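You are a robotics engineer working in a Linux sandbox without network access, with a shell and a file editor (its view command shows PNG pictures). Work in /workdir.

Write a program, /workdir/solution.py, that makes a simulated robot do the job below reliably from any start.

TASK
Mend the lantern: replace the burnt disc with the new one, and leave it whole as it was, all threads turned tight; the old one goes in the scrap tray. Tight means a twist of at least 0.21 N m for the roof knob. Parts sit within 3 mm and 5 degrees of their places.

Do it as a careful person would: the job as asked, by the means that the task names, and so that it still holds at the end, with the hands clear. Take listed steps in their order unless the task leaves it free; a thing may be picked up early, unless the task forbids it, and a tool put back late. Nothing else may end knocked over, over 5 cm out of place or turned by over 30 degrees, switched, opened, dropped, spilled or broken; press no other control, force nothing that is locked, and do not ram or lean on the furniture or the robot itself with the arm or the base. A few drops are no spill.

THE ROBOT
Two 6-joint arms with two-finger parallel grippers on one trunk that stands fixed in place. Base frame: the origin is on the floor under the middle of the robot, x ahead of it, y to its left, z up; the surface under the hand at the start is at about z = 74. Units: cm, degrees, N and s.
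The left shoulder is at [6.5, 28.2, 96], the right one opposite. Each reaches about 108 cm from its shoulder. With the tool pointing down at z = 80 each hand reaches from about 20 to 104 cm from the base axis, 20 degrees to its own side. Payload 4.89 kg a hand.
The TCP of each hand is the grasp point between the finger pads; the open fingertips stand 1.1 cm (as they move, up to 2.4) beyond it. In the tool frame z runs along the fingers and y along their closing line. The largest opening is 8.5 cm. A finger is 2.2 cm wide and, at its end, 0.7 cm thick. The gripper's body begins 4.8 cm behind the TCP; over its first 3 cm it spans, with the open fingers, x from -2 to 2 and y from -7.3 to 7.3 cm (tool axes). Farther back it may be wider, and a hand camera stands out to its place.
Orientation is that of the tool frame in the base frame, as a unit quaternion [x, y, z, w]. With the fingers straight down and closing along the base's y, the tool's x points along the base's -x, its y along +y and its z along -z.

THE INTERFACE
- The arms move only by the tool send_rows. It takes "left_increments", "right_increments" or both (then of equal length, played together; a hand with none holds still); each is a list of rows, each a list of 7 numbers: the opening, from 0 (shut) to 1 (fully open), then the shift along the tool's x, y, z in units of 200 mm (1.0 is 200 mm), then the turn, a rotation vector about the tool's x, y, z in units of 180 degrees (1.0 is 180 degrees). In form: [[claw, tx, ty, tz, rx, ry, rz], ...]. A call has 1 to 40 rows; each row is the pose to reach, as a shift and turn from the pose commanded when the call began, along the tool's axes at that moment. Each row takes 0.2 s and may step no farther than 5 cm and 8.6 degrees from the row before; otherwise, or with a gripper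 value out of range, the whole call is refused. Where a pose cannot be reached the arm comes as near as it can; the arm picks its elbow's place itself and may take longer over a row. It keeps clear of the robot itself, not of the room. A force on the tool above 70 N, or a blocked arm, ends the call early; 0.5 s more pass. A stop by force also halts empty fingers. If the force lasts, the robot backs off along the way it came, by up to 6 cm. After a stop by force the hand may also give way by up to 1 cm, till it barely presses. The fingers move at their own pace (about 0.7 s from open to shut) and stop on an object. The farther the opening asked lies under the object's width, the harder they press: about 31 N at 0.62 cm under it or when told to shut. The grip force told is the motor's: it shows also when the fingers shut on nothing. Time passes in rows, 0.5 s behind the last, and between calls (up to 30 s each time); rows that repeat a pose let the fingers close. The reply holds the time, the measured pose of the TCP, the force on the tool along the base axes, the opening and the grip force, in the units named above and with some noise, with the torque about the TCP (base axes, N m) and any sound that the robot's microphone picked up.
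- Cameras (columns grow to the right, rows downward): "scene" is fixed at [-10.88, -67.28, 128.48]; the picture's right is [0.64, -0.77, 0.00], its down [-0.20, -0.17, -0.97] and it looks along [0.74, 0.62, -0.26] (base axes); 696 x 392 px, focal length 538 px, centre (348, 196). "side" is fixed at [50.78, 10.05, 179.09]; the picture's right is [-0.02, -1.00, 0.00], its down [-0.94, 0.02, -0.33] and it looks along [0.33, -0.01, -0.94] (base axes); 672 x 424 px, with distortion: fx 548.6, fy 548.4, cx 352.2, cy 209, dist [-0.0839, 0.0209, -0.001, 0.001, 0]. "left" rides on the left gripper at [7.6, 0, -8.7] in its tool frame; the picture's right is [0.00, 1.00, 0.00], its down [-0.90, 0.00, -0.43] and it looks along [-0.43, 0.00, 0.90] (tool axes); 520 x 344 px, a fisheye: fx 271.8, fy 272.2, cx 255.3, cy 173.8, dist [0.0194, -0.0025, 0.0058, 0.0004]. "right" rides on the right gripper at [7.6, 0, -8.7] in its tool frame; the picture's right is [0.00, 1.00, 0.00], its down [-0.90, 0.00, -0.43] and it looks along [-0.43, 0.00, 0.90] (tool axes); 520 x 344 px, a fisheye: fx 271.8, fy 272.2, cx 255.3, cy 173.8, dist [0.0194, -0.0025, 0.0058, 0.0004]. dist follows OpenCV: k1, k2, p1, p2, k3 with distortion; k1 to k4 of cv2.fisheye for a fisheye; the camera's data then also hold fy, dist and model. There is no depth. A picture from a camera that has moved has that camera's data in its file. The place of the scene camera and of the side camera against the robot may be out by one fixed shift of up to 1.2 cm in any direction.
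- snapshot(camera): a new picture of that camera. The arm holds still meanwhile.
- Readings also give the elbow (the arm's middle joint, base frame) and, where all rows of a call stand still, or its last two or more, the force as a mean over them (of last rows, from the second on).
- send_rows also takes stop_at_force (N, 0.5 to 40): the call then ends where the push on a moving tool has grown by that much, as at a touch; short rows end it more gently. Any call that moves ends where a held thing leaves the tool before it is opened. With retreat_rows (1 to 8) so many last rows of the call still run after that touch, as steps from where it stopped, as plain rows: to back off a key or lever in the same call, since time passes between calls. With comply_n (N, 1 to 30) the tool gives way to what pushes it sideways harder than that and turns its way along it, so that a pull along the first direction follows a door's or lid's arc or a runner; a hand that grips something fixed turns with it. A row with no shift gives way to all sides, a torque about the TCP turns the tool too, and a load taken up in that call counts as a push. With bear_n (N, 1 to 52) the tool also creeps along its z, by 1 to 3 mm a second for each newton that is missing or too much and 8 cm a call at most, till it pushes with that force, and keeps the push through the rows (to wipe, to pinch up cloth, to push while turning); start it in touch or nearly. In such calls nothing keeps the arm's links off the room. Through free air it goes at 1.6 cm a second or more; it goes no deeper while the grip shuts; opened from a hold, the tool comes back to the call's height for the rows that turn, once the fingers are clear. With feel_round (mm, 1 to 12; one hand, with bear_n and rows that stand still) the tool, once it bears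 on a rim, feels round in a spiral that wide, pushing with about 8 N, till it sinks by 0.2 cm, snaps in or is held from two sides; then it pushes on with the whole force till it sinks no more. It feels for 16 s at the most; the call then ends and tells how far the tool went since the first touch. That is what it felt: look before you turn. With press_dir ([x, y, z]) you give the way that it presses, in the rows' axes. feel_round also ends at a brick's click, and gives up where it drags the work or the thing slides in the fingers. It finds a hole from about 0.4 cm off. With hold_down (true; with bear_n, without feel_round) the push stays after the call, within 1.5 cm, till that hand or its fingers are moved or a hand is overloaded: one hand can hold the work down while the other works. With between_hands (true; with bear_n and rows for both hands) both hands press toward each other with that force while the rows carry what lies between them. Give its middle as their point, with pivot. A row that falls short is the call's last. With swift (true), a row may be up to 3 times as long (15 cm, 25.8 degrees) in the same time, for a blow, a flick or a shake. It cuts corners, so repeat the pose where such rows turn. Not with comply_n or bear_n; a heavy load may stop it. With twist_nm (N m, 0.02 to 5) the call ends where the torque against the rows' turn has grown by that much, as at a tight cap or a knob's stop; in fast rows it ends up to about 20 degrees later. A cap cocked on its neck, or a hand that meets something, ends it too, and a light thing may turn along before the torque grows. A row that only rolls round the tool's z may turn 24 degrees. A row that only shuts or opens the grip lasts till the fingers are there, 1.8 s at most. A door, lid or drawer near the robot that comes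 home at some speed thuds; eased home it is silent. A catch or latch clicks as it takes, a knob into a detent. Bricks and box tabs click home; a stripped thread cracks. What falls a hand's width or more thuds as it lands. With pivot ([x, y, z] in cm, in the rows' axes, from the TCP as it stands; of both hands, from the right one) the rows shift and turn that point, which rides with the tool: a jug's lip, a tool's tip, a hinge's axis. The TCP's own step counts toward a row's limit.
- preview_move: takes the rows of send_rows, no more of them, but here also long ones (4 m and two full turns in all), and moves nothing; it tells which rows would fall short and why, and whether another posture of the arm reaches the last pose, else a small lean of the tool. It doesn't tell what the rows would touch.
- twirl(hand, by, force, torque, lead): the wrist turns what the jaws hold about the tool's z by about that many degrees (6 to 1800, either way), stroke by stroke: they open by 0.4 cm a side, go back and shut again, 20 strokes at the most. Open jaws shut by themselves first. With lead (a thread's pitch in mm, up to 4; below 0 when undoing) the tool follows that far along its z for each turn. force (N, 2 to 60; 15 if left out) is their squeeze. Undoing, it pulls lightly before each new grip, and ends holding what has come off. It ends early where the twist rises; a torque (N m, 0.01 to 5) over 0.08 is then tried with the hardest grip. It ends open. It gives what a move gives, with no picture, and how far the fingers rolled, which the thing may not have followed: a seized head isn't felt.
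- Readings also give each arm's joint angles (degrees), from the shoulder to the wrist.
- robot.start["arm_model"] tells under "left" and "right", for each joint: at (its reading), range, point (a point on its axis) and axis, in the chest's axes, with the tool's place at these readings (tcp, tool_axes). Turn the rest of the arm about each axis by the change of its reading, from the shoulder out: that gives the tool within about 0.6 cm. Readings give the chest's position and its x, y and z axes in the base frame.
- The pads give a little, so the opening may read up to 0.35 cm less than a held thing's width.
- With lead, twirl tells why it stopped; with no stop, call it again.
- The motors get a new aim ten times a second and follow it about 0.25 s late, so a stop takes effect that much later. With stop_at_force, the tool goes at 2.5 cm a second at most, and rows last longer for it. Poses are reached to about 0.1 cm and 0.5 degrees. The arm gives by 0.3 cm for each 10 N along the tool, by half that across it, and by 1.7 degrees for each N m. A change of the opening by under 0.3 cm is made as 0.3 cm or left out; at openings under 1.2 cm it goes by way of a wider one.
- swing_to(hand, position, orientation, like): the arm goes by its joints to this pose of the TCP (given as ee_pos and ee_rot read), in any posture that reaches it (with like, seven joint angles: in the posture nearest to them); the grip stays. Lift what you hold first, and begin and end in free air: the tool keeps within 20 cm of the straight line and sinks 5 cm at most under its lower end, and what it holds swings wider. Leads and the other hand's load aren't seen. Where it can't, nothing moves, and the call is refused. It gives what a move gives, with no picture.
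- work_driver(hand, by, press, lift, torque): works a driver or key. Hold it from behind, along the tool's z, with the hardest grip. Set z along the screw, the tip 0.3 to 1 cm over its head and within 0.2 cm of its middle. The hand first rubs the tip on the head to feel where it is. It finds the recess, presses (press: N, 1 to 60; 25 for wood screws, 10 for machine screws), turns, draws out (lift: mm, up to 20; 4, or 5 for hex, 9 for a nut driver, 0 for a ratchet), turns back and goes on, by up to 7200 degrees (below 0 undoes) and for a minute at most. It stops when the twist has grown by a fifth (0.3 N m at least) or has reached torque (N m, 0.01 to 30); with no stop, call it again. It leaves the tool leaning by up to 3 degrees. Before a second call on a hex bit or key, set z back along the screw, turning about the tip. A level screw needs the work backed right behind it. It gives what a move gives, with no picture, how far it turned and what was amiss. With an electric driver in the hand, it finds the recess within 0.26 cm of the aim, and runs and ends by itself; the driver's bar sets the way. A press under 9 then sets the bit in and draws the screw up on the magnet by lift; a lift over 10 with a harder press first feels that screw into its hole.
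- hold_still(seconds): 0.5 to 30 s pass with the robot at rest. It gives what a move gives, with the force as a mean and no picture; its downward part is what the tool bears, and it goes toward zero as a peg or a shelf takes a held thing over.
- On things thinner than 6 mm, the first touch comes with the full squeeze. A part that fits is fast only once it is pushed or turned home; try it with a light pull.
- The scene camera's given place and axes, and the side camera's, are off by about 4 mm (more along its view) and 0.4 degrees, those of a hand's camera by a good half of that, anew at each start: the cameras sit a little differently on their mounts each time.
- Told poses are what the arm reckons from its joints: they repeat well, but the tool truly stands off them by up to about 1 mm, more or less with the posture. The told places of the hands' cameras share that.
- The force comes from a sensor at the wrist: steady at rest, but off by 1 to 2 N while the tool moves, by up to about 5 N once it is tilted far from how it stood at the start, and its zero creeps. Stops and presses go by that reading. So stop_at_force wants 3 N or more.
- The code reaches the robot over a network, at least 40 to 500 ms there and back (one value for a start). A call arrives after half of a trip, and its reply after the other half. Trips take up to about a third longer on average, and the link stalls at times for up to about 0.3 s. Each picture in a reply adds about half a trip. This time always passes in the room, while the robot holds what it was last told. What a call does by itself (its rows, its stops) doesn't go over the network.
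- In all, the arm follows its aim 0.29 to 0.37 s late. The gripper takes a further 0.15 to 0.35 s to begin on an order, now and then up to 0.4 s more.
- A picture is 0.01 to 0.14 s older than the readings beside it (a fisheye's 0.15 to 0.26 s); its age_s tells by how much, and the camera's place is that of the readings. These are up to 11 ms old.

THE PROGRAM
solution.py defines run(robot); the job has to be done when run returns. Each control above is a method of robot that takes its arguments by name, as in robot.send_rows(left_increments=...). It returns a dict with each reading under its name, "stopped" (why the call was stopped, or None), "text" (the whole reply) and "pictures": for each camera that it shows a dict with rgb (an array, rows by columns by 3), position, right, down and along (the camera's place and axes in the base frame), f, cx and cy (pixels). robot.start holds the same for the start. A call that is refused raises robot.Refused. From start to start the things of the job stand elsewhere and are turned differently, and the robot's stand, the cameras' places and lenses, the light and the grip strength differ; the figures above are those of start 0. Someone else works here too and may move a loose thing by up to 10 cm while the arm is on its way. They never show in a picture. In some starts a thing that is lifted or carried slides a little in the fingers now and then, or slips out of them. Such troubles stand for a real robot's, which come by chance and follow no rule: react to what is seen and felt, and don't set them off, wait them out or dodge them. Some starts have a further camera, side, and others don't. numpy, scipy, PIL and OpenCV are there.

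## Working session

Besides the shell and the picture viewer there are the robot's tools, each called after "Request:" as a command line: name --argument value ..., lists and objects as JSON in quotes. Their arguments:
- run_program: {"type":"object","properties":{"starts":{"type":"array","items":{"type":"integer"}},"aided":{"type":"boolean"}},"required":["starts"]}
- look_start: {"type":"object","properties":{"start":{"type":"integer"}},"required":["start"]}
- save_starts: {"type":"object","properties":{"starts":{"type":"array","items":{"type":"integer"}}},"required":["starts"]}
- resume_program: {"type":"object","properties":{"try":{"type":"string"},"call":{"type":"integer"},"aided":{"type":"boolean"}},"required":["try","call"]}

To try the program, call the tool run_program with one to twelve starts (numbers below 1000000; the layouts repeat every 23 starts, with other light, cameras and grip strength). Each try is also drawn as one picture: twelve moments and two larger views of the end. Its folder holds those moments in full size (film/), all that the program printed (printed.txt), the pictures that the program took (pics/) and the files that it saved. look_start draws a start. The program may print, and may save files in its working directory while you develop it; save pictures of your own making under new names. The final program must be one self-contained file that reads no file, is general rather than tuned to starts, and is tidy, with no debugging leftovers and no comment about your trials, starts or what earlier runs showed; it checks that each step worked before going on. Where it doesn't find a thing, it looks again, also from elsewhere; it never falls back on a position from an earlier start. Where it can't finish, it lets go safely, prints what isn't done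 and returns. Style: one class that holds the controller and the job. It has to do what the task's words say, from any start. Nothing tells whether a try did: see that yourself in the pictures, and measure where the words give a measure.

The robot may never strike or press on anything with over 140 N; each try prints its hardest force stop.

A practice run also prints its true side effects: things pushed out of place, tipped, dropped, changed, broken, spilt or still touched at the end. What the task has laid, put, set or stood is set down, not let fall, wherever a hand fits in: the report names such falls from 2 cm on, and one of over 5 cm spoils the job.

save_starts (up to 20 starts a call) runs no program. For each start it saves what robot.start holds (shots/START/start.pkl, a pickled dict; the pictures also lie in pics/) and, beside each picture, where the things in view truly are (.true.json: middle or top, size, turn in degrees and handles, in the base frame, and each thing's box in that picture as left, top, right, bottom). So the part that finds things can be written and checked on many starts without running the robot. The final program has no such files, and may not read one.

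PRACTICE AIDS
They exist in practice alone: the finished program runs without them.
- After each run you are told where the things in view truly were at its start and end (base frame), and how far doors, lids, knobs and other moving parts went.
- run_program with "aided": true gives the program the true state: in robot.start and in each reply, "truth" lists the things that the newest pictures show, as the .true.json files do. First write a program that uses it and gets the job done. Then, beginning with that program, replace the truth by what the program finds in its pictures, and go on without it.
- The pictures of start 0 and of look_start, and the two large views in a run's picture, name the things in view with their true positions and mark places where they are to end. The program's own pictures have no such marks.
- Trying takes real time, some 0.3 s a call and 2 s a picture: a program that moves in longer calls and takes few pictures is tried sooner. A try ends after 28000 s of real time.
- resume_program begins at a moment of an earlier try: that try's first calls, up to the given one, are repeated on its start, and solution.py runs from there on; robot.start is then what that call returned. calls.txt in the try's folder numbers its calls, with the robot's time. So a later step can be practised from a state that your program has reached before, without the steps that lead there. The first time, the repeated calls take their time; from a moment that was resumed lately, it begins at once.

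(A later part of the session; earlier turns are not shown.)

```bash
cd /workdir && cat src/a_vision.py
```

```text
"""Mend the path lantern: take it apart, swap the burnt disc for the new one, rebuild it.

The left hand works on the lantern and parks its parts on the bench; the right hand serves the
scrap tray and fetches what the left one cannot reach. All parts are round, so they are found by
fitting their circular edges in the hand cameras' pictures. Units: cm, degrees, N, N m.
"""
from itertools import product
from types import SimpleNamespace

import cv2
import numpy as np
from scipy.ndimage import maximum_filter1d
from scipy.optimize import least_squares
from scipy.spatial.transform import Rotation

UP = np.array([0.0, 0.0, 1.0])
# The bench's height, and the x at which the leaflet stands behind the work.
BENCH, BACK = 74.0, 106.0

# The rod's top, the height at which parts pass it and its thread's pitch; heights are over the bench.
ROD_TOP, CLEAR, PITCH = 17.4, 19.7, 0.125
# The knob's outline: radii at heights from the middle of its grip band.
KNOB_PROFILE = [(0.8, -0.9), (1.58, -0.5), (1.58, 0.5), (0.85, 1.0), (0.4, 1.25)]
# The ways in which it can lie (upright, on its side, on its dome): its tilt and that band's height.
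KNOB_RESTS = [(0, 0.9), (90, 1.55), (153, 1.38)]
# The tray's side, and the heights of its rim and floor.
TRAY_SIDE, TRAY_TOP, TRAY_FLOOR = 18.5, 5.3, 0.4

# The hand: the fingertips' distance beyond the TCP, a finger's half width, the largest opening.
TIP, PAD, OPEN = 2.38, 1.1, 8.5
# Balls that cover fingers, gripper and camera: x, y, z in the tool frame, and radius.
HAND = np.array([(0, side * y, z, radius) for side in (-1, 1)
                 for y, z, radius in ((1.5, 0.9, 1.6), (3.8, -1.5, 2.0), (4.3, -6.0, 2.9))]
                + [(0, 0, -6, 3), (-1.5, 0, -11, 4.8), (0, 0, -17, 4.8), (8.3, 0, -9.4, 2.4), (5, 0, -11, 2.5)])
# The arms: their base joints, and the lengths of tool, wrist link, wrist offset and stretched arm.
BASES = {"left": np.array([6.0, 42.0, 96.0]), "right": np.array([6.0, -42.0, 96.0])}
TOOL, WRIST_LINK, WRIST_OFFSET, ARM = 24.2, 10.0, 13.3, 81.7

# Where the hands wait, the spot that both reach well, and the spots from which the bench is searched.
REST = {"left": np.array([52.0, 48.0, 110.0]), "right": np.array([52.0, -45.0, 110.0])}
MIDDLE = np.array([66.0, 0.0, BENCH])
STATIONS = [np.array([x, y, BENCH]) for x, y in
            ((66, 48), (70, 14), (84, -20), (88, 12), (62, -22), (84, 50), (62, 75), (80, -45), (86, 72))]

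# The room kept in free air, the slope of a way over things, and how far someone may shift a loose thing.
MARGIN, SLOPE, DRIFT = 2.0, 2.5, 10.0
# The knob's turn in one stroke of the wrist, and its final twist.
STROKE, TIGHT = 310.0, 0.33


def describe(name, kind, radius, height, seat, width, shoulder, lean, berth, edges):
    """A round part.

    seat: its foot's height in the lantern; width: what the jaws span; shoulder: the lowest height
    that a fingertip may reach; lean: the tool's slant that keeps the hand off the rod; berth: where
    it is best parked, from the rod; edges: circles (radius, height, side, weight), seen on the side
    near to (1) or far from (-1) the camera or all round (0).
    """
    return SimpleNamespace(name=name, kind=kind, radius=radius, height=height, seat=seat, width=width,
                           shoulder=shoulder, lean=lean, berth=np.array([*berth, 0.0]), edges=edges,
                           place=None, mounted=kind != "new", lost=False, offset=None, up=None, facing=np.zeros(3))


def lantern_parts():
    """The lantern's parts from the top down, and the new disc."""
    def louvre(size, radius, seat, berth):
        return describe(size + " louvre", "louvre", radius, 2.6, seat, 2.3, 1.05, 28, berth,
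                        [(radius, 0.25, 0, 1.0), (1.2, 2.6, 0, 0.3), (0.45, 2.6, 0, 0.2)])

    def disc(state):
        return describe(state + " disc", state, 6.1, 1.8, 4.0, 2.5, 0.3, 37, (-20, -18),
                        [(6.1, 0.0, 1, 1.0), (6.1, 0.3, -1, 1.0), (1.3, 1.8, 0, 0.15), (0.45, 1.8, 0, 0.15)])

    return [
        describe("knob", "knob", 1.6, 2.2, 16.4, 3.1, 0.05, 0, (-8, 46), [(1.57, 1.4, 0, 1.0), (1.57, 0.4, 1, 0.5)]),
        describe("roof", "roof", 7.4, 2.6, 13.8, 3.0, 1.25, 0, (-26, 12),
                 [(7.4, 0.3, 0, 1.0), (7.2, 0.3, 0, 0.5), (1.5, 2.6, 0, 0.25), (0.45, 2.6, 0, 0.2)]),
        describe("globe", "globe", 6.2, 9.5, 4.3, 0.42, 7.3, 0, (-25, 42),
                 [(6.2, 9.5, 0, 1.0), (5.9, 9.5, 0, 1.0), (6.2, 0.0, 1, 0.5), (5.9, 0.0, -1, 0.5)]),
        louvre("small", 3.5, 11.0, (-2, 35)), louvre("medium", 4.4, 8.4, (-13, 22)),
        louvre("large", 5.3, 5.8, (2, 22)),
        disc("burnt"), disc("new")]


def make_view(picture, gains=1.0):
    """A hand camera's picture with the camera's place, axes (rows: right, down, along) and lens."""
    rgb = np.minimum(np.asarray(picture["rgb"])[:, :, :3] * gains, 255).astype(np.float32)
    smooth = cv2.GaussianBlur(rgb, (0, 0), 0.9)
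    dx, dy = (cv2.Sobel(smooth, cv2.CV_32F, *order) / 8 for order in ((1, 0), (0, 1)))
    xx, yy, xy = (dx * dx).sum(2), (dy * dy).sum(2), (dx * dy).sum(2)
    grain = max(float(np.percentile(xx + yy, 40)), 0.5)
    return SimpleNamespace(
        rgb=cv2.GaussianBlur(rgb, (0, 0), 0.6), clear=np.ones(rgb.shape[:2], np.float32), grain=grain,
        slant=np.dstack([xx - yy, 2 * xy]) / (xx + yy + 4 * grain)[..., None],
        place=np.array(picture["position"], float),
        axes=Rotation.from_matrix([picture["right"], picture["down"], picture["along"]]).as_matrix(),
        focal=np.array([picture["f"], picture.get("fy", picture["f"])]),
        centre=np.array([picture["cx"], picture["cy"]]),
        dist=np.array(picture.get("dist", [0.0] * 5), float), fisheye=picture.get("model") == "fisheye")


def remounted(view, error):
    """The view with its camera shifted and turned along the camera's own axes."""
    moved = SimpleNamespace(**vars(view))
    moved.place = view.place + error[:3] @ view.axes
    moved.axes = Rotation.from_rotvec(error[3:], degrees=True).as_matrix() @ view.axes
    return moved


def project(view, points):
    """The pixels that show points of the base frame."""
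    local = (np.asarray(points, float) - view.place) @ view.axes.T
    k = view.dist
    if view.fisheye:
        off = np.hypot(local[..., 0], local[..., 1]) + 1e-9
        angle = np.arctan2(off, local[..., 2])
        sq = angle * angle
        bent = angle * (1 + sq * (k[0] + sq * (k[1] + sq * (k[2] + sq * k[3]))))
        flat = local[..., :2] * (bent / off)[..., None]
    else:
        x, y = (local[..., i] / np.maximum(local[..., 2], 1e-3) for i in (0, 1))
        sq = np.minimum(x * x + y * y, 2.0)
        gain = 1 + sq * (k[0] + sq * (k[1] + sq * k[4]))
        flat = np.stack([x * gain + 2 * k[2] * x * y + k[3] * (sq + 2 * x * x),
                         y * gain + 2 * k[3] * x * y + k[2] * (sq + 2 * y * y)], -1)
    return flat * view.focal + view.centre


def sample(image, pixels, method=cv2.INTER_LINEAR):
    """An image's values at a table of pixels; zero outside of the image."""
    pixels = np.clip(pixels, -1e3, 1e4).astype(np.float32)
    return cv2.remap(image, pixels[..., 0], pixels[..., 1], method)


def hide_fingers(view, place, axes, opening):
    """Marks the picture's border and the hand's own fingers as not to be read."""
    inner, tip = opening / 2, TIP - 1.3 * (opening / OPEN) ** 3
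    boxes = [(1.2, inner - 0.05, inner + 0.9, tip - 4.0, tip + 0.1),
             (1.2, inner - 0.05, inner + 1.6, tip - 4.0, tip - 1.4),
             (1.9, inner - 0.05, inner + 2.6, -7.0, tip - 3.6)]
    shapes = [[(x, side * y, z) for x, y, z in product((-half, half), (y0, y1), (z0, z1))]
              for side in (-1, 1) for half, y0, y1, z0, z1 in boxes]
    shapes += [[(x, side * y, z) for x in (-2, 2) for y, z in ((inner + 2.4, tip - 3.6), (7.6, -6.5), (inner, -7))]
               for side in (-1, 1)]
    shapes.append(list(product((-2.2, 2.2), (-4, 0, 4), (-4.8, -7))))
    hidden = np.zeros(view.clear.shape, np.uint8)
    for shape in shapes:
        corners = project(view, place + np.array(shape) @ axes.T)
        cv2.fillConvexPoly(hidden, cv2.convexHull(np.round(corners).astype(np.int32)), 1)
    hidden[[0, -1]] = hidden[:, [0, -1]] = 1
    view.clear = 1 - cv2.dilate(hidden, np.ones((7, 7), np.uint8)).astype(np.float32)


def white_balance(view):
    """The colour gains that make the hand's own fingers look as grey as they are."""
    fingers = view.rgb[cv2.erode(1 - view.clear, np.ones((15, 15), np.uint8)) > 0.5]
    colour = fingers[fingers.sum(1) <= np.percentile(fingers.sum(1), 60)].mean(0) + 1
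    return (np.array([0.98, 1.04, 0.98]) * colour.mean() / colour) ** 0.85


def bench_colour(view):
    """The bench's green as this picture shows it."""
    pixels = project(view, grid(np.array([75.0, 20.0, BENCH]), 60, 1.0)[36:-36])
    colours = sample(view.rgb, pixels)[sample(view.clear, pixels) > 0.5]
    green = colours[colours[:, 1] > 1.12 * colours[:, 0]]
    return np.median(green if len(green) else view.rgb.reshape(-1, 3), axis=0)


def upright(tilt):
    """The axes of a part that is tipped about the base's x and y."""
    return Rotation.from_rotvec([tilt[0], tilt[1], 0.0], degrees=True).as_matrix()


def tilt_of(up):
    """The turns about the base's x and y that tip an upright part's axis to this one."""
    return np.degrees(np.arctan2(np.hypot(*up[:2]), up[2])) * np.array([-up[1], up[0]]) / (np.hypot(*up[:2]) + 1e-9)


def outline(edges, count):
    """Points on a part's edges in its own frame, with outward directions, sides and weights."""
    points, outward, sides, weights = [], [], [], []
    for radius, height, side, weight in edges:
        n = int(count * np.clip(np.sqrt(radius / 5), 0.25, 1))
        angle = (np.arange(n) + 0.5) * 2 * np.pi / n
        outward.append(np.stack([np.cos(angle), np.sin(angle), np.zeros(n)], 1))
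        points.append(outward[-1] * radius + height * UP)
        sides.append(np.full(n, side))
        weights.append(np.full(n, weight / n))
    return [np.concatenate(column) for column in (points, outward, sides, weights)]


def trace(view, shape, places, tilt):
    """For a part at each of the places: its edges' pixels, their normals, and weights as due and as seen."""
    points, outward, sides, weights = shape
    axes = upright(tilt)
    points, outward = places[:, None] + points @ axes.T, outward @ axes.T
    pixels = project(view, points)
    tangent = project(view, points + 0.05 * np.cross(axes[:, 2], outward)) - pixels
    normal = tangent[..., ::-1] * [1, -1] / (np.linalg.norm(tangent, axis=-1, keepdims=True) + 1e-9)
    due = weights * (sides * ((view.place - points) * outward).sum(-1) >= 0)
    return pixels, normal, due, due * (sample(view.clear, pixels) > 0.5)


def match(view, edges, places, tilt=(0, 0)):
    """How well the picture's edges follow the part's, at each of the places: 1 at best."""
    shape, places, scores = outline(edges, 40), np.atleast_2d(places), []
    for first in range(0, len(places), 4000):
        pixels, normal, due, seen = trace(view, shape, places[first:first + 4000], tilt)
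        slant = sample(view.slant, pixels)
        nx, ny = normal[..., 0], normal[..., 1]
        agreement = slant[..., 0] * (nx * nx - ny * ny) + slant[..., 1] * 2 * nx * ny
        scores.append((agreement * seen).sum(1) / np.maximum(seen.sum(1), 0.65 * due.sum(1)))
    return np.concatenate(scores)


def edge_points(view, shape, place, tilt, window):
    """The picture's edges within so many pixels of the part's: pixels, normals and weights."""
    pixels, normal, _, seen = (item[0] for item in trace(view, shape, place[None], tilt))
    steps = np.arange(-window - 0.5, window + 0.51, 0.25)
    profile = sample(view.rgb, pixels[:, None] + steps[:, None] * normal[:, None], cv2.INTER_CUBIC)
    rise, steps = np.linalg.norm(profile[:, 4:] - profile[:, :-4], axis=2), steps[2:-2]
    peak = np.zeros_like(rise)
    peak[:, 1:-1] = rise[:, 1:-1] * (rise[:, 1:-1] >= np.maximum(rise[:, :-2], rise[:, 2:]))
    best = (np.sqrt(peak) * np.exp(-0.5 * (steps / window) ** 2)).argmax(1)
    strength = peak[np.arange(len(best)), best] ** 2
    trust = (seen > 0) * strength / (strength + 12 * view.grain)
    return pixels + steps[best, None] * normal, normal, np.sqrt(trust)


def fit(views, edges, start, spread, windows=(4, 2.5, 1.5, 1.5)):
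    """Fits a part's place (3), its tilt (2) and the camera's mounting error (6) to the views.

    spread tells how far each of these may plausibly lie from its start; 0 holds it fixed.
    """
    shape = outline(edges, 90)
    start, spread = (np.pad(np.array(values, float), (0, 11 - len(values))) for values in (start, spread))
    free, state = spread > 0, start.copy()
    for window in windows:
        found = [edge_points(remounted(view, state[5:]), shape, state[:3], state[3:5], window) for view in views]

        def misfit(values):
            state[free] = values
            points = state[:3] + shape[0] @ upright(state[3:5]).T
            gaps = np.concatenate([((project(remounted(view, state[5:]), points) - pixels) * normal).sum(1)
                                   for view, (pixels, normal, _) in zip(views, found)])
            soft = np.sign(gaps) * np.sqrt(np.log1p((gaps / (0.3 * window)) ** 2)) * 0.3 * window
            return np.concatenate([soft * np.concatenate([trust for _, _, trust in found]),
                                   (values - start[free]) / spread[free]])

        state[free] = least_squares(misfit, state[free], method="lm", xtol=1e-5).x
    return state


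def ring(place, radii, height, count=48):
    """Points on level circles about a place: a row for each radius."""
    angle = np.arange(count) * 2 * np.pi / count
    around = np.stack([np.cos(angle), np.sin(angle), np.zeros(count)], 1)
    return place + np.array(radii)[:, None, None] * around + height * UP


def colour_fits(view, part, place):
    """Whether the face at this place has the part's colour."""
    height = {"knob": 1.4, "globe": 0.0}.get(part.kind, 0.4)
    pixels = project(view, ring(place, part.radius * np.linspace(0.5, 0.9, 5), height))
    colours = sample(view.rgb, pixels)[sample(view.clear, pixels) > 0.5]
    if len(colours) < 60:
        return False
    red, green, blue = colours.T + 1
    grey = np.ptp(colours, axis=1) < 0.2 * colours.max(1)
    pale = np.mean(grey & (red > 1.45 * bench_colour(view)[0]))
    brown = np.mean((red > 1.3 * green) & (green > 1.1 * blue))
    gold = np.mean((red > 0.98 * green) & (green > 1.25 * blue))
    return {"knob": gold > 0.25, "roof": pale < 0.3, "globe": part.mounted or pale < 0.4,
            "louvre": np.mean(grey) > 0.4, "burnt": brown > 0.03 and pale > 0.1,
            "new": brown <= 0.03 and pale > 0.6}[part.kind]


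def grid(centre, span, step):
    """A square of level places about a centre."""
    ticks = np.arange(-round(span / step), round(span / step) + 1) * step
    return centre + np.stack(np.meshgrid(ticks, ticks, [0.0], indexing="ij"), -1)[:, :, 0]


def search(view, part, centre, span, least, others=()):
    """The place of an upright part within span of the centre and clear of the others, or None.

    least is the poorest match that is accepted.
    """
    step = float(np.clip(np.linalg.norm(view.place - centre) / 110, 0.1, 0.4))
    places = grid(centre, span, step)
    places = places[(sample(np.ones_like(view.clear), project(view, places)) > 0) & (places[..., 0] < BACK)]
    for place, radius in others:
        places = places[np.linalg.norm(places[:, :2] - place[:2], axis=1) > radius]
    scores = match(view, part.edges, places) if len(places) else np.zeros(1)
    for _ in range(6):
        if scores.max() < 0.3:
            break
        guess = places[scores.argmax()]
        scores[np.linalg.norm(places - guess, axis=1) < 1.5] = 0
        place = fit([view], part.edges, guess, [0.5, 0.5, 0.15], (2.5, 1.5, 1.5))[:3]
        if match(view, part.edges, place)[0] > least and colour_fits(view, part, place):
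            return place
    return None


def fit_mounting(views, edges, near):
    """Fits the camera's mounting error and a part's place to views of a part whose height is known.

    Gives both, and the poorest match among the views.
    """
    places, guesses = grid(near, 1.8, 0.15), []
    for depth in np.arange(-1.5, 1.6, 0.25):
        error = np.array([0, 0, depth, 0, 0, 0])
        scores = np.array([match(remounted(view, error), edges, places.reshape(-1, 3)) for view in views])
        guesses.append((scores.max(1).sum(), [*places.reshape(-1, 3)[scores.argmax(1)].mean(0), 0, 0, *error]))
    state = fit(views, edges, max(guesses)[1], [0.5, 0.5, 0.03, 0, 0] + [0.3] * 3 + [0.2] * 3,
                (10, 7, 4, 2.5, 1.5, 1.5)[4 - len(views):])
    return state[5:], state[:3], min(match(remounted(view, state[5:]), edges, state[:3])[0] for view in views)


def fit_held(view, part, foot, up, closing):
    """The foot and the upward axis of a held part, which may have slid down or swung between the fingers."""
    ahead, guesses = np.cross(closing, UP), []
    slides = np.array([x * ahead - z * UP for x in np.arange(-0.6, 0.61, 0.1) for z in np.arange(-0.6, 1.81, 0.1)])
    for swing in range(-10, 11, 2):
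        tilt = tilt_of(Rotation.from_rotvec(swing * closing, degrees=True).apply(up))
        scores = (match(view, part.edges, foot + slides, tilt)
                  - 0.08 * np.linalg.norm(slides, axis=1) - 0.01 * abs(swing))
        guesses.append((scores.max(), [*foot + slides[scores.argmax()], *tilt]))
    state = fit([view], part.edges, max(guesses)[1], [0.3, 0.3, 0.3, 2, 2], (3, 2, 1.5, 1.5))
    return state[:3], upright(state[3:5])[:, 2]


def brass(view):
    """Where the picture shows the knob's brass, in shade, lit or glinting white."""
    red, green, blue = np.moveaxis(view.rgb, 2, 0)
    sure = (blue < 0.7 * green) & (red > 0.7 * green) & (red < 1.7 * green)
    glint = (cv2.dilate(sure.astype(np.uint8), np.ones((9, 9), np.uint8)) > 0) & (red > 0.95 * green) & (red > 170)
    shown = ((sure | glint) & (view.clear > 0.5)).astype(np.uint8)
    return cv2.morphologyEx(shown, cv2.MORPH_CLOSE, np.ones((3, 3), np.uint8))


def spot_knob(view, centre, span, others):
    """The place of the knob on the bench, however it lies, or None."""
    places = grid(centre + 1.2 * UP, span, 0.15)
    shown = (sample(brass(view).astype(np.float32), project(view, places)) > 0.5) & (places[..., 0] < BACK)
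    spots = []
    for contour in cv2.findContours(shown.astype(np.uint8), cv2.RETR_EXTERNAL, cv2.CHAIN_APPROX_NONE)[0]:
        middle, sides, _ = cv2.minAreaRect(places[contour[:, 0, 1], contour[:, 0, 0], :2].astype(np.float32))
        spot = np.array([*middle, BENCH])
        if (1.9 < min(sides) and 2.7 < max(sides) < 4.6 and bare_bench(view, ring(spot, [3.5], 0)).mean() > 0.2
                and all(np.linalg.norm((spot - place)[:2]) > radius for place, radius in others)):
            spots.append(spot)
    return min(spots, key=lambda spot: np.linalg.norm(spot - centre), default=None)


def fit_knob(views, near):
    """How the knob lies on the bench, by its outline in the views, or None.

    Gives the middle of its grip band, its tilt, and the direction in which its dome leans.
    """
    around = ring(np.zeros(3), [1.0], 0, 24)[0, :, :2].T
    shape = np.vstack([ring(np.zeros(3), [radius], height, 24)[0] for radius, height in KNOB_PROFILE])
    extents = []
    for view in views:
        blobs = [blob[:, 0] for blob in cv2.findContours(brass(view), cv2.RETR_EXTERNAL, cv2.CHAIN_APPROX_NONE)[0]
                 if np.linalg.norm(blob[:, 0].mean(0) - project(view, near + UP)) < 30]
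        if not blobs:
            return None
        extents.append((max(blobs, key=len) @ around).max(0) + 0.5)

    def misfit(state, tilt, height):
        turned = Rotation.from_euler("ZY", [state[2], tilt], degrees=True).apply(shape)
        points = turned + [state[0], state[1], BENCH + height]
        return np.concatenate([(project(view, points) @ around).max(0) for view in views]) - np.concatenate(extents)

    fits = [(least_squares(misfit, [near[0], near[1], way], args=rest, x_scale=[1, 1, 30], loss="soft_l1"), *rest)
            for rest in KNOB_RESTS for way in range(0, 360, 60)]
    best, tilt, height = min(fits, key=lambda result: result[0].cost)
    return (np.array([*best.x[:2], BENCH + height]), tilt, best.x[2]) if np.abs(best.fun).mean() < 3 else None


def find_tray(view):
    """The red tray's middle on the bench and the points along its walls, or None."""
    red, green, blue = np.moveaxis(view.rgb, 2, 0)
    count, labels, stats, _ = cv2.connectedComponentsWithStats(
        ((red > 1.9 * green) & (red > 1.7 * blue) & (red > 40)).astype(np.uint8))
    if count < 2:
        return None
    blob = cv2.findNonZero((labels == 1 + stats[1:, cv2.CC_STAT_AREA].argmax()).astype(np.uint8))
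    shape = cv2.fillConvexPoly(np.zeros_like(view.clear), cv2.convexHull(blob), 1.0)
    places = grid(np.array([view.place[0] + 15, view.place[1], BENCH]), 50, 0.2)
    inside = np.logical_and(*(sample(shape, project(view, places + z * UP)) > 0.5 for z in (0.5, TRAY_TOP)))
    if inside.sum() < 100:
        return None
    box = cv2.minAreaRect(places[inside][:, :2].astype(np.float32))
    if np.abs(np.array(box[1]) - TRAY_SIDE).max() > 1.6:
        return None
    corners = cv2.boxPoints(box)
    walls = [a + (b - a) * t for a, b in zip(corners, np.roll(corners, 1, 0)) for t in np.arange(0, 1, 1 / 8)]
    return SimpleNamespace(place=np.array([*box[0], BENCH]), walls=np.array(walls))


def bare_bench(view, places):
    """For a table of places: where the picture shows the bench's own green."""
    pixels, bench = project(view, places), bench_colour(view)
    colours = sample(cv2.medianBlur(view.rgb.astype(np.uint8), 9), pixels).astype(float) + 1
    hue = np.abs(colours / colours.sum(-1, keepdims=True) - bench / bench.sum()).sum(-1)
    light = colours.sum(-1) / bench.sum()
    return (sample(view.clear, pixels) > 0.5) & (hue < 0.11) & (light > 0.62) & (light < 1.5)
```

```bash
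cd /workdir && cat src/b_job.py | head -420
```

```text
def tool(yaw, lean=0.0):
    """The axes of a tool that points down, turned by yaw and with its fingers leaning ahead."""
    return Rotation.from_euler("ZY", [yaw, -lean], degrees=True).as_matrix() @ np.diag([-1.0, 1.0, -1.0])


def heading(hand, point):
    """The direction of an arm whose wrist is over the point."""
    x, y, _ = point - BASES[hand]
    return np.degrees(np.arctan2(y, x) + np.sign(BASES[hand][1]) * np.arcsin(WRIST_OFFSET / np.hypot(x, y)))


def arm_shape(hand, place, axes):
    """Balls that cover hand and wrist at a pose, and how far the arm is from the ends of its reach."""
    wrist = place - TOOL * axes[:, 2]
    across = tool(heading(hand, wrist))[:, 1]
    link = np.cross(axes[:, 2], across)
    joint = wrist - WRIST_LINK * link / np.linalg.norm(link)
    forearm = joint + np.sign(BASES[hand][1]) * WRIST_OFFSET * across
    balls = np.vstack([np.c_[place + HAND[:, :3] @ axes.T, HAND[:, 3]],
                       np.c_[[wrist, joint, (joint + forearm) / 2, forearm], [6.0] * 4]])
    stretch = np.linalg.norm(forearm - BASES[hand])
    return balls, min(ARM - stretch, stretch - 25)


def between(start, end, step, turn):
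    """Poses from after the start to the end, no more than step and turn apart."""
    rotation = Rotation.from_matrix(start[1].T @ end[1]).as_rotvec()
    count = np.ceil(max(np.linalg.norm(end[0] - start[0]) / step, np.degrees(np.linalg.norm(rotation)) / turn, 1))
    return [(start[0] + (end[0] - start[0]) * t, start[1] @ Rotation.from_rotvec(rotation * t).as_matrix())
            for t in np.arange(1, count + 1) / count]


def grasp_offset(part, axes):
    """Where the middle of an upright part's foot lies in the tool frame when it is gripped well.

    The globe is pinched by its wall, the others by their hubs, as low as the fingertips may go.
    """
    slant = -axes[2, 0]
    pad = np.array([0.9 * slant, -6.0 if part.kind == "globe" else 0.0, TIP])
    return pad - (part.shoulder + 0.15 + (PAD - pad[0]) * slant) * axes[2]


def lean_of(up):
    """How far the tool leans when the vertical points this way in its own frame."""
    return np.degrees(np.arctan2(-up[0], -up[2]))


def posture(place, axes, near):
    """A pose as x, y, z, yaw and lean, with the yaw within half a turn of the given one."""
    yaw = np.degrees(np.arctan2(-axes[0, 1], axes[1, 1]))
    return np.array([*place, near + (yaw - near + 180) % 360 - 180, lean_of(axes[2])])


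def need(condition, trouble):
    """Breaks off the present step unless the condition holds."""
    if not condition:
        raise RuntimeError(trouble)


class LanternRepair:
    """Controls the robot, one hand at a time, and does the job."""

    def __init__(self, robot):
        self.robot, self.reading = robot, robot.start
        self.hand, self.held = "left", None
        self.aim = {hand: self.pose(hand) for hand in BASES}
        self.claw = dict.fromkeys(BASES, 1.0)
        self.mounting = {hand: np.zeros(6) for hand in BASES}
        self.gains = dict.fromkeys(BASES, 1.0)
        self.gains = {hand: white_balance(self.read_picture(hand, robot.start)) for hand in BASES}
        self.parts = lantern_parts()
        self.knob, self.roof, self.globe, *_, self.burnt, self.new = self.parts
        self.rod = self.tray = None
        self.cells = grid(np.array([75.0, 20.0, BENCH]), 70, 1.0)
        self.bare = np.zeros(self.cells.shape[:2], bool)

    # Moving

    def pose(self, hand=None):
        """A hand's measured place and axes."""
        hand = hand or self.hand
        return np.array(self.reading[hand + "_ee_pos"]), Rotation.from_quat(self.reading[hand + "_ee_rot"]).as_matrix()

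    def width(self, hand=None):
        return self.reading[(hand or self.hand) + "_grip_width"]

    def send(self, poses, **options):
        """Takes the working hand through the poses; tells why it stopped, if it did."""
        place, axes = self.aim[self.hand]
        rows = [[float(value) for value in (self.claw[self.hand], *((there - place) @ axes / 20),
                                            *(Rotation.from_matrix(axes.T @ turned).as_rotvec() / np.pi))]
                for there, turned in poses]
        self.reading = self.robot.send_rows(**{self.hand + "_increments": rows}, **options)
        stopped = self.reading["stopped"]
        if stopped and "row's line" in stopped:
            way = poses[-1][0] - place
            self.aim[self.hand] = place + way * ((self.pose()[0] - place) @ way) / (way @ way), axes
        else:
            self.aim[self.hand] = self.pose() if stopped or "bear_n" in options else poses[-1]
        if self.held and (self.width() < self.held.width - 0.35 or "left the tool" in (stopped or "")):
            part = self.held
            part.place, part.lost, self.held = np.append(self.foot()[:2], BENCH), True, None
            raise RuntimeError(f"the {part.name} slipped out of the fingers")
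        return stopped

    def move(self, *corners):
        """Goes through free air in straight lines, and trues up the aim by where the hand arrived."""
        poses = []
        for start, end in zip([self.aim[self.hand], *corners], corners):
            poses += between(start, end, 3.2, 8.2)
        poses.append(poses[-1])
        for first in range(0, len(poses), 40):
            stopped = self.send(poses[first:first + 40])
            need(not stopped, f"a move was stopped: {stopped}")
        (place, axes), measured = self.aim[self.hand], self.pose()
        halfway = Rotation.from_matrix([axes, measured[1]]).mean().as_matrix()
        self.aim[self.hand] = measured if np.linalg.norm(measured[0] - place) > 0.15 else (
            (place + measured[0]) / 2, halfway)

    def probe(self, place, force):
        """Goes slowly to a place, unless the push grows by this force first; tells if it did."""
        start = self.aim[self.hand]
        step = max(0.25, np.linalg.norm(place - start[0]) / 39)
        return bool(self.send(between(start, (place, start[1]), step, 8.0), stop_at_force=force))

    def roll(self, turn, rise=0.0, **options):
        """Rolls an upright tool anticlockwise, after setting the fingers; tells if it was stopped."""
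        place, axes = self.aim[self.hand]
        poses = [(place - rise * t * axes[:, 2], axes @ Rotation.from_euler("z", -turn * t, degrees=True).as_matrix())
                 for t in np.linspace(0, 1, int(abs(turn) / 23) + 2)]
        return bool(self.send(poses + poses[-1:], **options))

    def grip(self, opening):
        self.claw[self.hand] = min(opening / OPEN, 1.0)
        self.send([self.aim[self.hand]])

    def things(self, without=None, drift=0.0):
        """What stands on the bench, as upright cylinders: x, y, top, radius.

        The globe is the one loose thing that is tall enough to meet the hand; drift widens it.
        """
        shapes = [(*part.place + part.height * UP, part.radius + drift * (part is self.globe and not part.mounted))
                  for part in self.parts if part.place is not None and part is not without and part is not self.held]
        if self.rod is not None:
            shapes += [(*self.rod + [0, side, top], radius)
                       for side, top, radius in ((0, ROD_TOP, 0.4), (0, 5.0, 7.0), (-8.5, 3.0, 3.0), (8.5, 3.0, 3.0))]
        if self.tray:
            shapes += [(x, y, BENCH + TRAY_TOP, 0.7) for x, y in self.tray.walls]
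        return np.reshape(shapes, (-1, 4))

    def room(self, hand, place, axes, things):
        """The least gap between the things and a hand with its load, and the arm's spare reach."""
        balls, spare = arm_shape(hand, place, axes)
        spread = np.zeros(len(balls))
        if self.held:
            balls = np.vstack([balls, [*place + axes @ self.held.offset, 0.0]])
            spread = np.append(spread, self.held.radius)
        things = things[:, None]
        beside = np.linalg.norm(balls[:, :2] - things[..., :2], axis=2) - things[..., 3] - spread
        above = balls[:, 2] - things[..., 2]
        return (np.hypot(np.maximum(beside, 0), np.maximum(above, 0)) - balls[:, 3]).min(initial=50), spare

    def fits(self, hand, place, axes, things, gap):
        """Whether a hand reaches a pose and keeps this gap to the things there."""
        room, spare = self.room(hand, place, axes, things)
        return room > gap and spare > 1.5

    def travel(self, place, axes):
        """Goes to a pose over all things in the way; a load is kept low wherever the bench is clear."""
        joints, things = self.reading[self.hand + "_joint angles"], self.things(drift=DRIFT)
        start = posture(*self.aim[self.hand], joints[-1] - joints[0])
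        end = posture(place, axes, heading(self.hand, place))
        way = np.linspace(start, end, int(np.linalg.norm((end - start) / [3, 3, np.inf, 8, 8])) + 2)
        if self.held:
            way[1:-1, 2] = way[:, 2].min()
        for step in way:
            while step[2] < BENCH + 45 and self.room(self.hand, step[:3], tool(*step[3:]), things)[0] < MARGIN:
                step[2] += 0.5
        gaps = np.linalg.norm(way[:, None, :2] - way[:, :2], axis=2)
        way[:, 2] = (maximum_filter1d(way[:, 2], 3) - SLOPE * gaps).max(1)
        self.move(*[(step[:3], tool(*step[3:])) for step in way], (place, axes))

    def use(self, hand):
        """Makes this the working hand, after sending the other one to rest."""
        if hand != self.hand:
            self.rest()
            self.hand = hand

    def rest(self):
        self.travel(REST[self.hand], tool(heading(self.hand, REST[self.hand])))

    # Looking

    def read_picture(self, hand, reply):
        """The picture from a hand's camera in a reply."""
        view = remounted(make_view(reply["pictures"][hand], self.gains[hand]), self.mounting[hand])
        hide_fingers(view, *self.pose(hand), self.width(hand))
        return view

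    def look(self):
        """A new picture from the working hand's camera."""
        return self.read_picture(self.hand, self.robot.snapshot(camera=self.hand))

    def look_at(self, point, distance):
        """A picture of a point from as straight above as a hand can get."""
        choices = [(hand, tool(heading(hand, point), lean)) for lean in (0, 12, 24, 36, 48)
                   for hand in sorted(BASES, key=lambda hand: hand != self.hand)]
        choices.sort(key=lambda choice: choice[1][2, 2] + 0.12 * (choice[0] != self.hand))
        for hand, axes in choices:
            place = point - distance * axes[:, 2]
            if self.fits(hand, place, axes, self.things(), MARGIN):
                self.use(hand)
                self.travel(place, axes)
                if self.claw[hand] < 1:
                    self.grip(OPEN)
                return self.look()
        raise RuntimeError("no hand gets a view of the place")

    def spot_in(self, view, part, centre, span):
        """The place of a part on the bench in this view, away from the other known things."""
        others = [(other.place, other.radius + part.radius - 1.5) for other in self.parts
                  if other is not part and other.place is not None and not other.lost]
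        if part is self.knob:
            return spot_knob(view, centre, span, others)
        return search(view, part, centre, span, 0.6 if part is self.globe else 0.66, others)

    def survey(self):
        """Finds lantern, new disc and tray, and maps the bare bench."""
        self.use("right")
        self.use("left")
        for number, station in enumerate(STATIONS):
            view = self.look_at(station, 36)
            self.bare |= bare_bench(view, self.cells)
            if self.rod is None:
                knob = search(view, self.knob, station + self.knob.seat * UP, 30, 0.62)
                if knob is not None and search(view, self.roof, knob - self.roof.height * UP, 1.0, 0.3) is not None:
                    self.set_rod(knob)
            if self.new.place is None:
                self.new.place = self.spot_in(view, self.new, station, 30)
            self.tray = find_tray(view) or self.tray
            if number >= 2 and self.rod is not None and self.new.place is not None and self.tray:
                return
        need(self.rod is not None, "the lantern was not found")
        need(self.new.place is not None, "the new disc was not found")

    def set_rod(self, place):
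        self.rod = np.append(place[:2], BENCH)
        for part in self.parts:
            if part.mounted:
                part.place = self.rod + part.seat * UP

    def calibrate(self):
        """Finds the rod and the left camera's true mounting from views of the roof from several sides."""
        self.use("left")
        self.mounting["left"], views = np.zeros(6), []
        for turn, lean, back, height in ((-100, 0, 0, 24), (100, 0, 0, 24), (0, 25, 9, 26), (0, 0, 0, 24.5)):
            yaw = heading("left", self.rod) + turn
            self.travel(self.rod + height * UP + back * tool(yaw)[:, 0], tool(yaw, lean))
            views.append(self.look())
        edges = self.roof.edges[:2] + [(radius, height + self.roof.height, side, weight)
                                       for radius, height, side, weight in self.knob.edges]
        mounting, roof, agreement = fit_mounting(views, edges, self.roof.place)
        need(agreement > 0.4, "the views of the roof do not agree")
        self.mounting["left"] = mounting
        self.set_rod(roof)

    def find(self, part):
        """Looks for a part: on the rod if it was lost near it, about its last place, then all over the bench."""
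        last, seat = np.append(part.place[:2], BENCH), self.rod + part.seat * UP
        if part.lost and np.linalg.norm(last - self.rod) < 16:
            self.use("left")
            if search(self.look_at(self.rod + 10 * UP, 17), part, seat, 0.6, 0.48) is not None:
                part.place, part.mounted, part.lost = seat, True, False
                return
        part.mounted = False
        for point in [last] + sorted(STATIONS, key=lambda station: np.linalg.norm(station - last)):
            place = self.spot_in(self.look_at(point, 27 if point is last else 36), part, point, 30)
            if place is not None:
                part.place, part.lost = np.append(place[:2], BENCH), False
                return
        raise RuntimeError(f"the {part.name} was not found")

    def locate_tray(self):
        """Looks for the tray from above, about its last place and then all over the bench."""
        for point in [self.tray.place] * bool(self.tray) + STATIONS:
            tray = find_tray(self.look_at(point, 32))
            if tray and np.linalg.norm(tray.place - point) > 6:
                self.tray = tray
                tray = find_tray(self.look_at(tray.place, 32))
            if tray:
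                self.tray = tray
                return
        raise RuntimeError("the scrap tray was not found")

    # Handling

    def lantern_axes(self, part):
        """The tool's axes for a part on the lantern."""
        return tool(heading("left", self.rod) + 90 * (part.kind == "globe"), part.lean)

    def stance(self, hand, part, place, leans, drift=0.0):
        """The best axes for a hand to grip a part at a place on the bench, or None.

        The way in which the part was set down is preferred, so that it goes back as it came off.
        """
        choices, things = [], self.things(part, drift)
        for lean, turn in product(leans, range(-75, 76, 15)):
            yaw = heading(hand, self.rod) + 90 * (part.kind == "globe") + turn
            axes = tool(yaw, lean)
            there = place - axes @ grasp_offset(part, axes)
            gap, spare = self.room(hand, there, axes, things)
            spare = min(spare, arm_shape(hand, there + 12 * UP, axes)[1])
            if gap > 0.8 and spare > 1.0 and abs(yaw - heading(hand, there)) < 150:
                merit = min(gap, 2.5) + min(spare, 2.5) + 2 * (axes[:, 1] @ part.facing > 0.995)
                choices.append((merit - 0.01 * abs(turn) - 0.02 * lean, axes))
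        return max(choices, key=lambda choice: choice[0])[1] if choices else None

    def berth(self, part, near, lean):
        """A free patch of the bench close to the given place, and the axes for standing a part on it.

        Patches are preferred from which the way to the lantern leads over no other part.
        """
        cells, way = self.cells[..., :2], self.cells[..., :2] - self.rod[:2]
        cost = np.linalg.norm(self.cells - near, axis=2)
        free = cv2.distanceTransform(cv2.medianBlur(self.bare.astype(np.uint8), 5), cv2.DIST_L2, 5)
        for x, y, _, radius in self.things(part):
            free = np.minimum(free, np.linalg.norm(cells - [x, y], axis=2) - radius)
        for other in self.parts:
            if other is not part and not other.mounted:
                aside = (other.place - self.rod)[:2]
                share = np.clip((way @ aside) / ((way * way).sum(2) + 1e-9), 0, 1)
                cost += 20 * (np.linalg.norm(aside - share[..., None] * way, axis=2) < part.radius + other.radius + 1)
        roomy = free > part.radius + 5
        for drift in (DRIFT, 0.0):
            for spot in self.cells[roomy][cost[roomy].argsort()[:1500:2]]:
                axes = self.stance(self.hand, part, spot, [lean], drift)
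                if axes is not None:
                    return spot, axes
        raise RuntimeError(f"there is no room for the {part.name}")

    def hover(self, part, axes, opening):
        """Stops over a part on the bench for a close look at where it stands by now."""
        self.travel(part.place - axes @ grasp_offset(part, axes) + 4.5 * UP, axes)
        self.grip(opening)
        view = self.look()
        if not self.mounting[self.hand].any():
            mounting, _, agreement = fit_mounting([view], part.edges, part.place)
            if agreement > 0.6:
                self.mounting[self.hand], view = mounting, remounted(view, mounting)
        seen = search(view, part, part.place, 1.5, 0.42)
        need(seen is not None, f"the {part.name} is no longer where it was seen")
        part.place = np.append(seen[:2], part.place[2])

    def take(self, part, axes):
        """Grips a part where it stands."""
        offset = grasp_offset(part, axes)
        opening = part.width + (1.6 if part.kind == "globe" else 1.9)
        if part.mounted:
            there = part.place - axes @ offset
            self.travel(np.append(there[:2], max(BENCH + CLEAR + TIP + 0.3, there[2] + 4.5)), axes)
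            self.grip(opening)
        else:
            self.hover(part, axes, opening)
        self.seize(part, part.place, offset, axes)

    def seize(self, part, point, offset, axes):
        """Comes down on a part till a point of it lies at this offset in the tool frame, and grips it."""
        there = point - axes @ offset
        self.probe(there, 6)
        part.lost = True
        need(self.pose()[0][2] < there[2] + 0.3, f"the fingers met something over the {part.name}")
        self.grip(0)
        need(abs(self.width() - part.width) < 0.35, f"the fingers did not get the {part.name}")
        self.held, part.offset, part.up, part.lost = part, offset, axes[2], False

    def lift(self):
        """Raises the held part off the bench, or off the rod."""
        part, (place, axes) = self.held, self.aim[self.hand]
        foot = place + axes @ part.offset
        rise = BENCH + CLEAR - foot[2] if np.linalg.norm((foot - self.rod)[:2]) < 2 else 4.0
        need(rise < 0.1 or not self.probe(place + rise * UP, 15), f"the {part.name} does not come away")
        part.mounted = False

    def foot(self):
        """Where the middle of the held part's foot is."""
        place, axes = self.pose()
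        return place + axes @ self.held.offset

    def sense(self):
        """Sees how the held part sits in the fingers by now."""
        part, view, (place, axes) = self.held, self.look(), self.pose()
        foot, up = fit_held(view, part, self.foot(), axes @ part.up, axes[:, 1])
        part.offset, part.up = (foot - place) @ axes * [1, part is self.globe, 1], up @ axes * [1, 0, 1]

    def align(self, foot, axes):
        """Carries the held part to a place in the air and holds it upright there."""
        part = self.held
        self.travel(foot - axes @ part.offset, axes)
        self.sense()
        tilt = tilt_of(axes @ part.up)
        if np.linalg.norm(tilt) > (4 if part is self.knob else 2):
            axes = upright(-tilt) @ axes
        if np.linalg.norm(foot - axes @ part.offset - self.aim[self.hand][0]) > 0.4:
            self.move((foot - axes @ part.offset, axes))
            self.sense()

    def lower(self, foot, force=4):
        """Lowers the held part till it stands; tells how far over the given place it ended."""
        axes = self.aim[self.hand][1]
        self.probe(foot - 1.5 * UP - axes @ self.held.offset, force)
        if 0.35 < abs(self.foot()[2] - foot[2]) < 2:
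            self.sense()
        return self.foot()[2] - foot[2]

    def feel(self):
        """Feels round for the rod with the held part's hole."""
        axes = self.aim[self.hand][1]
        self.send([self.aim[self.hand]] * 3, bear_n=8, feel_round=6, press_dir=[float(v) for v in -axes[2]])
```

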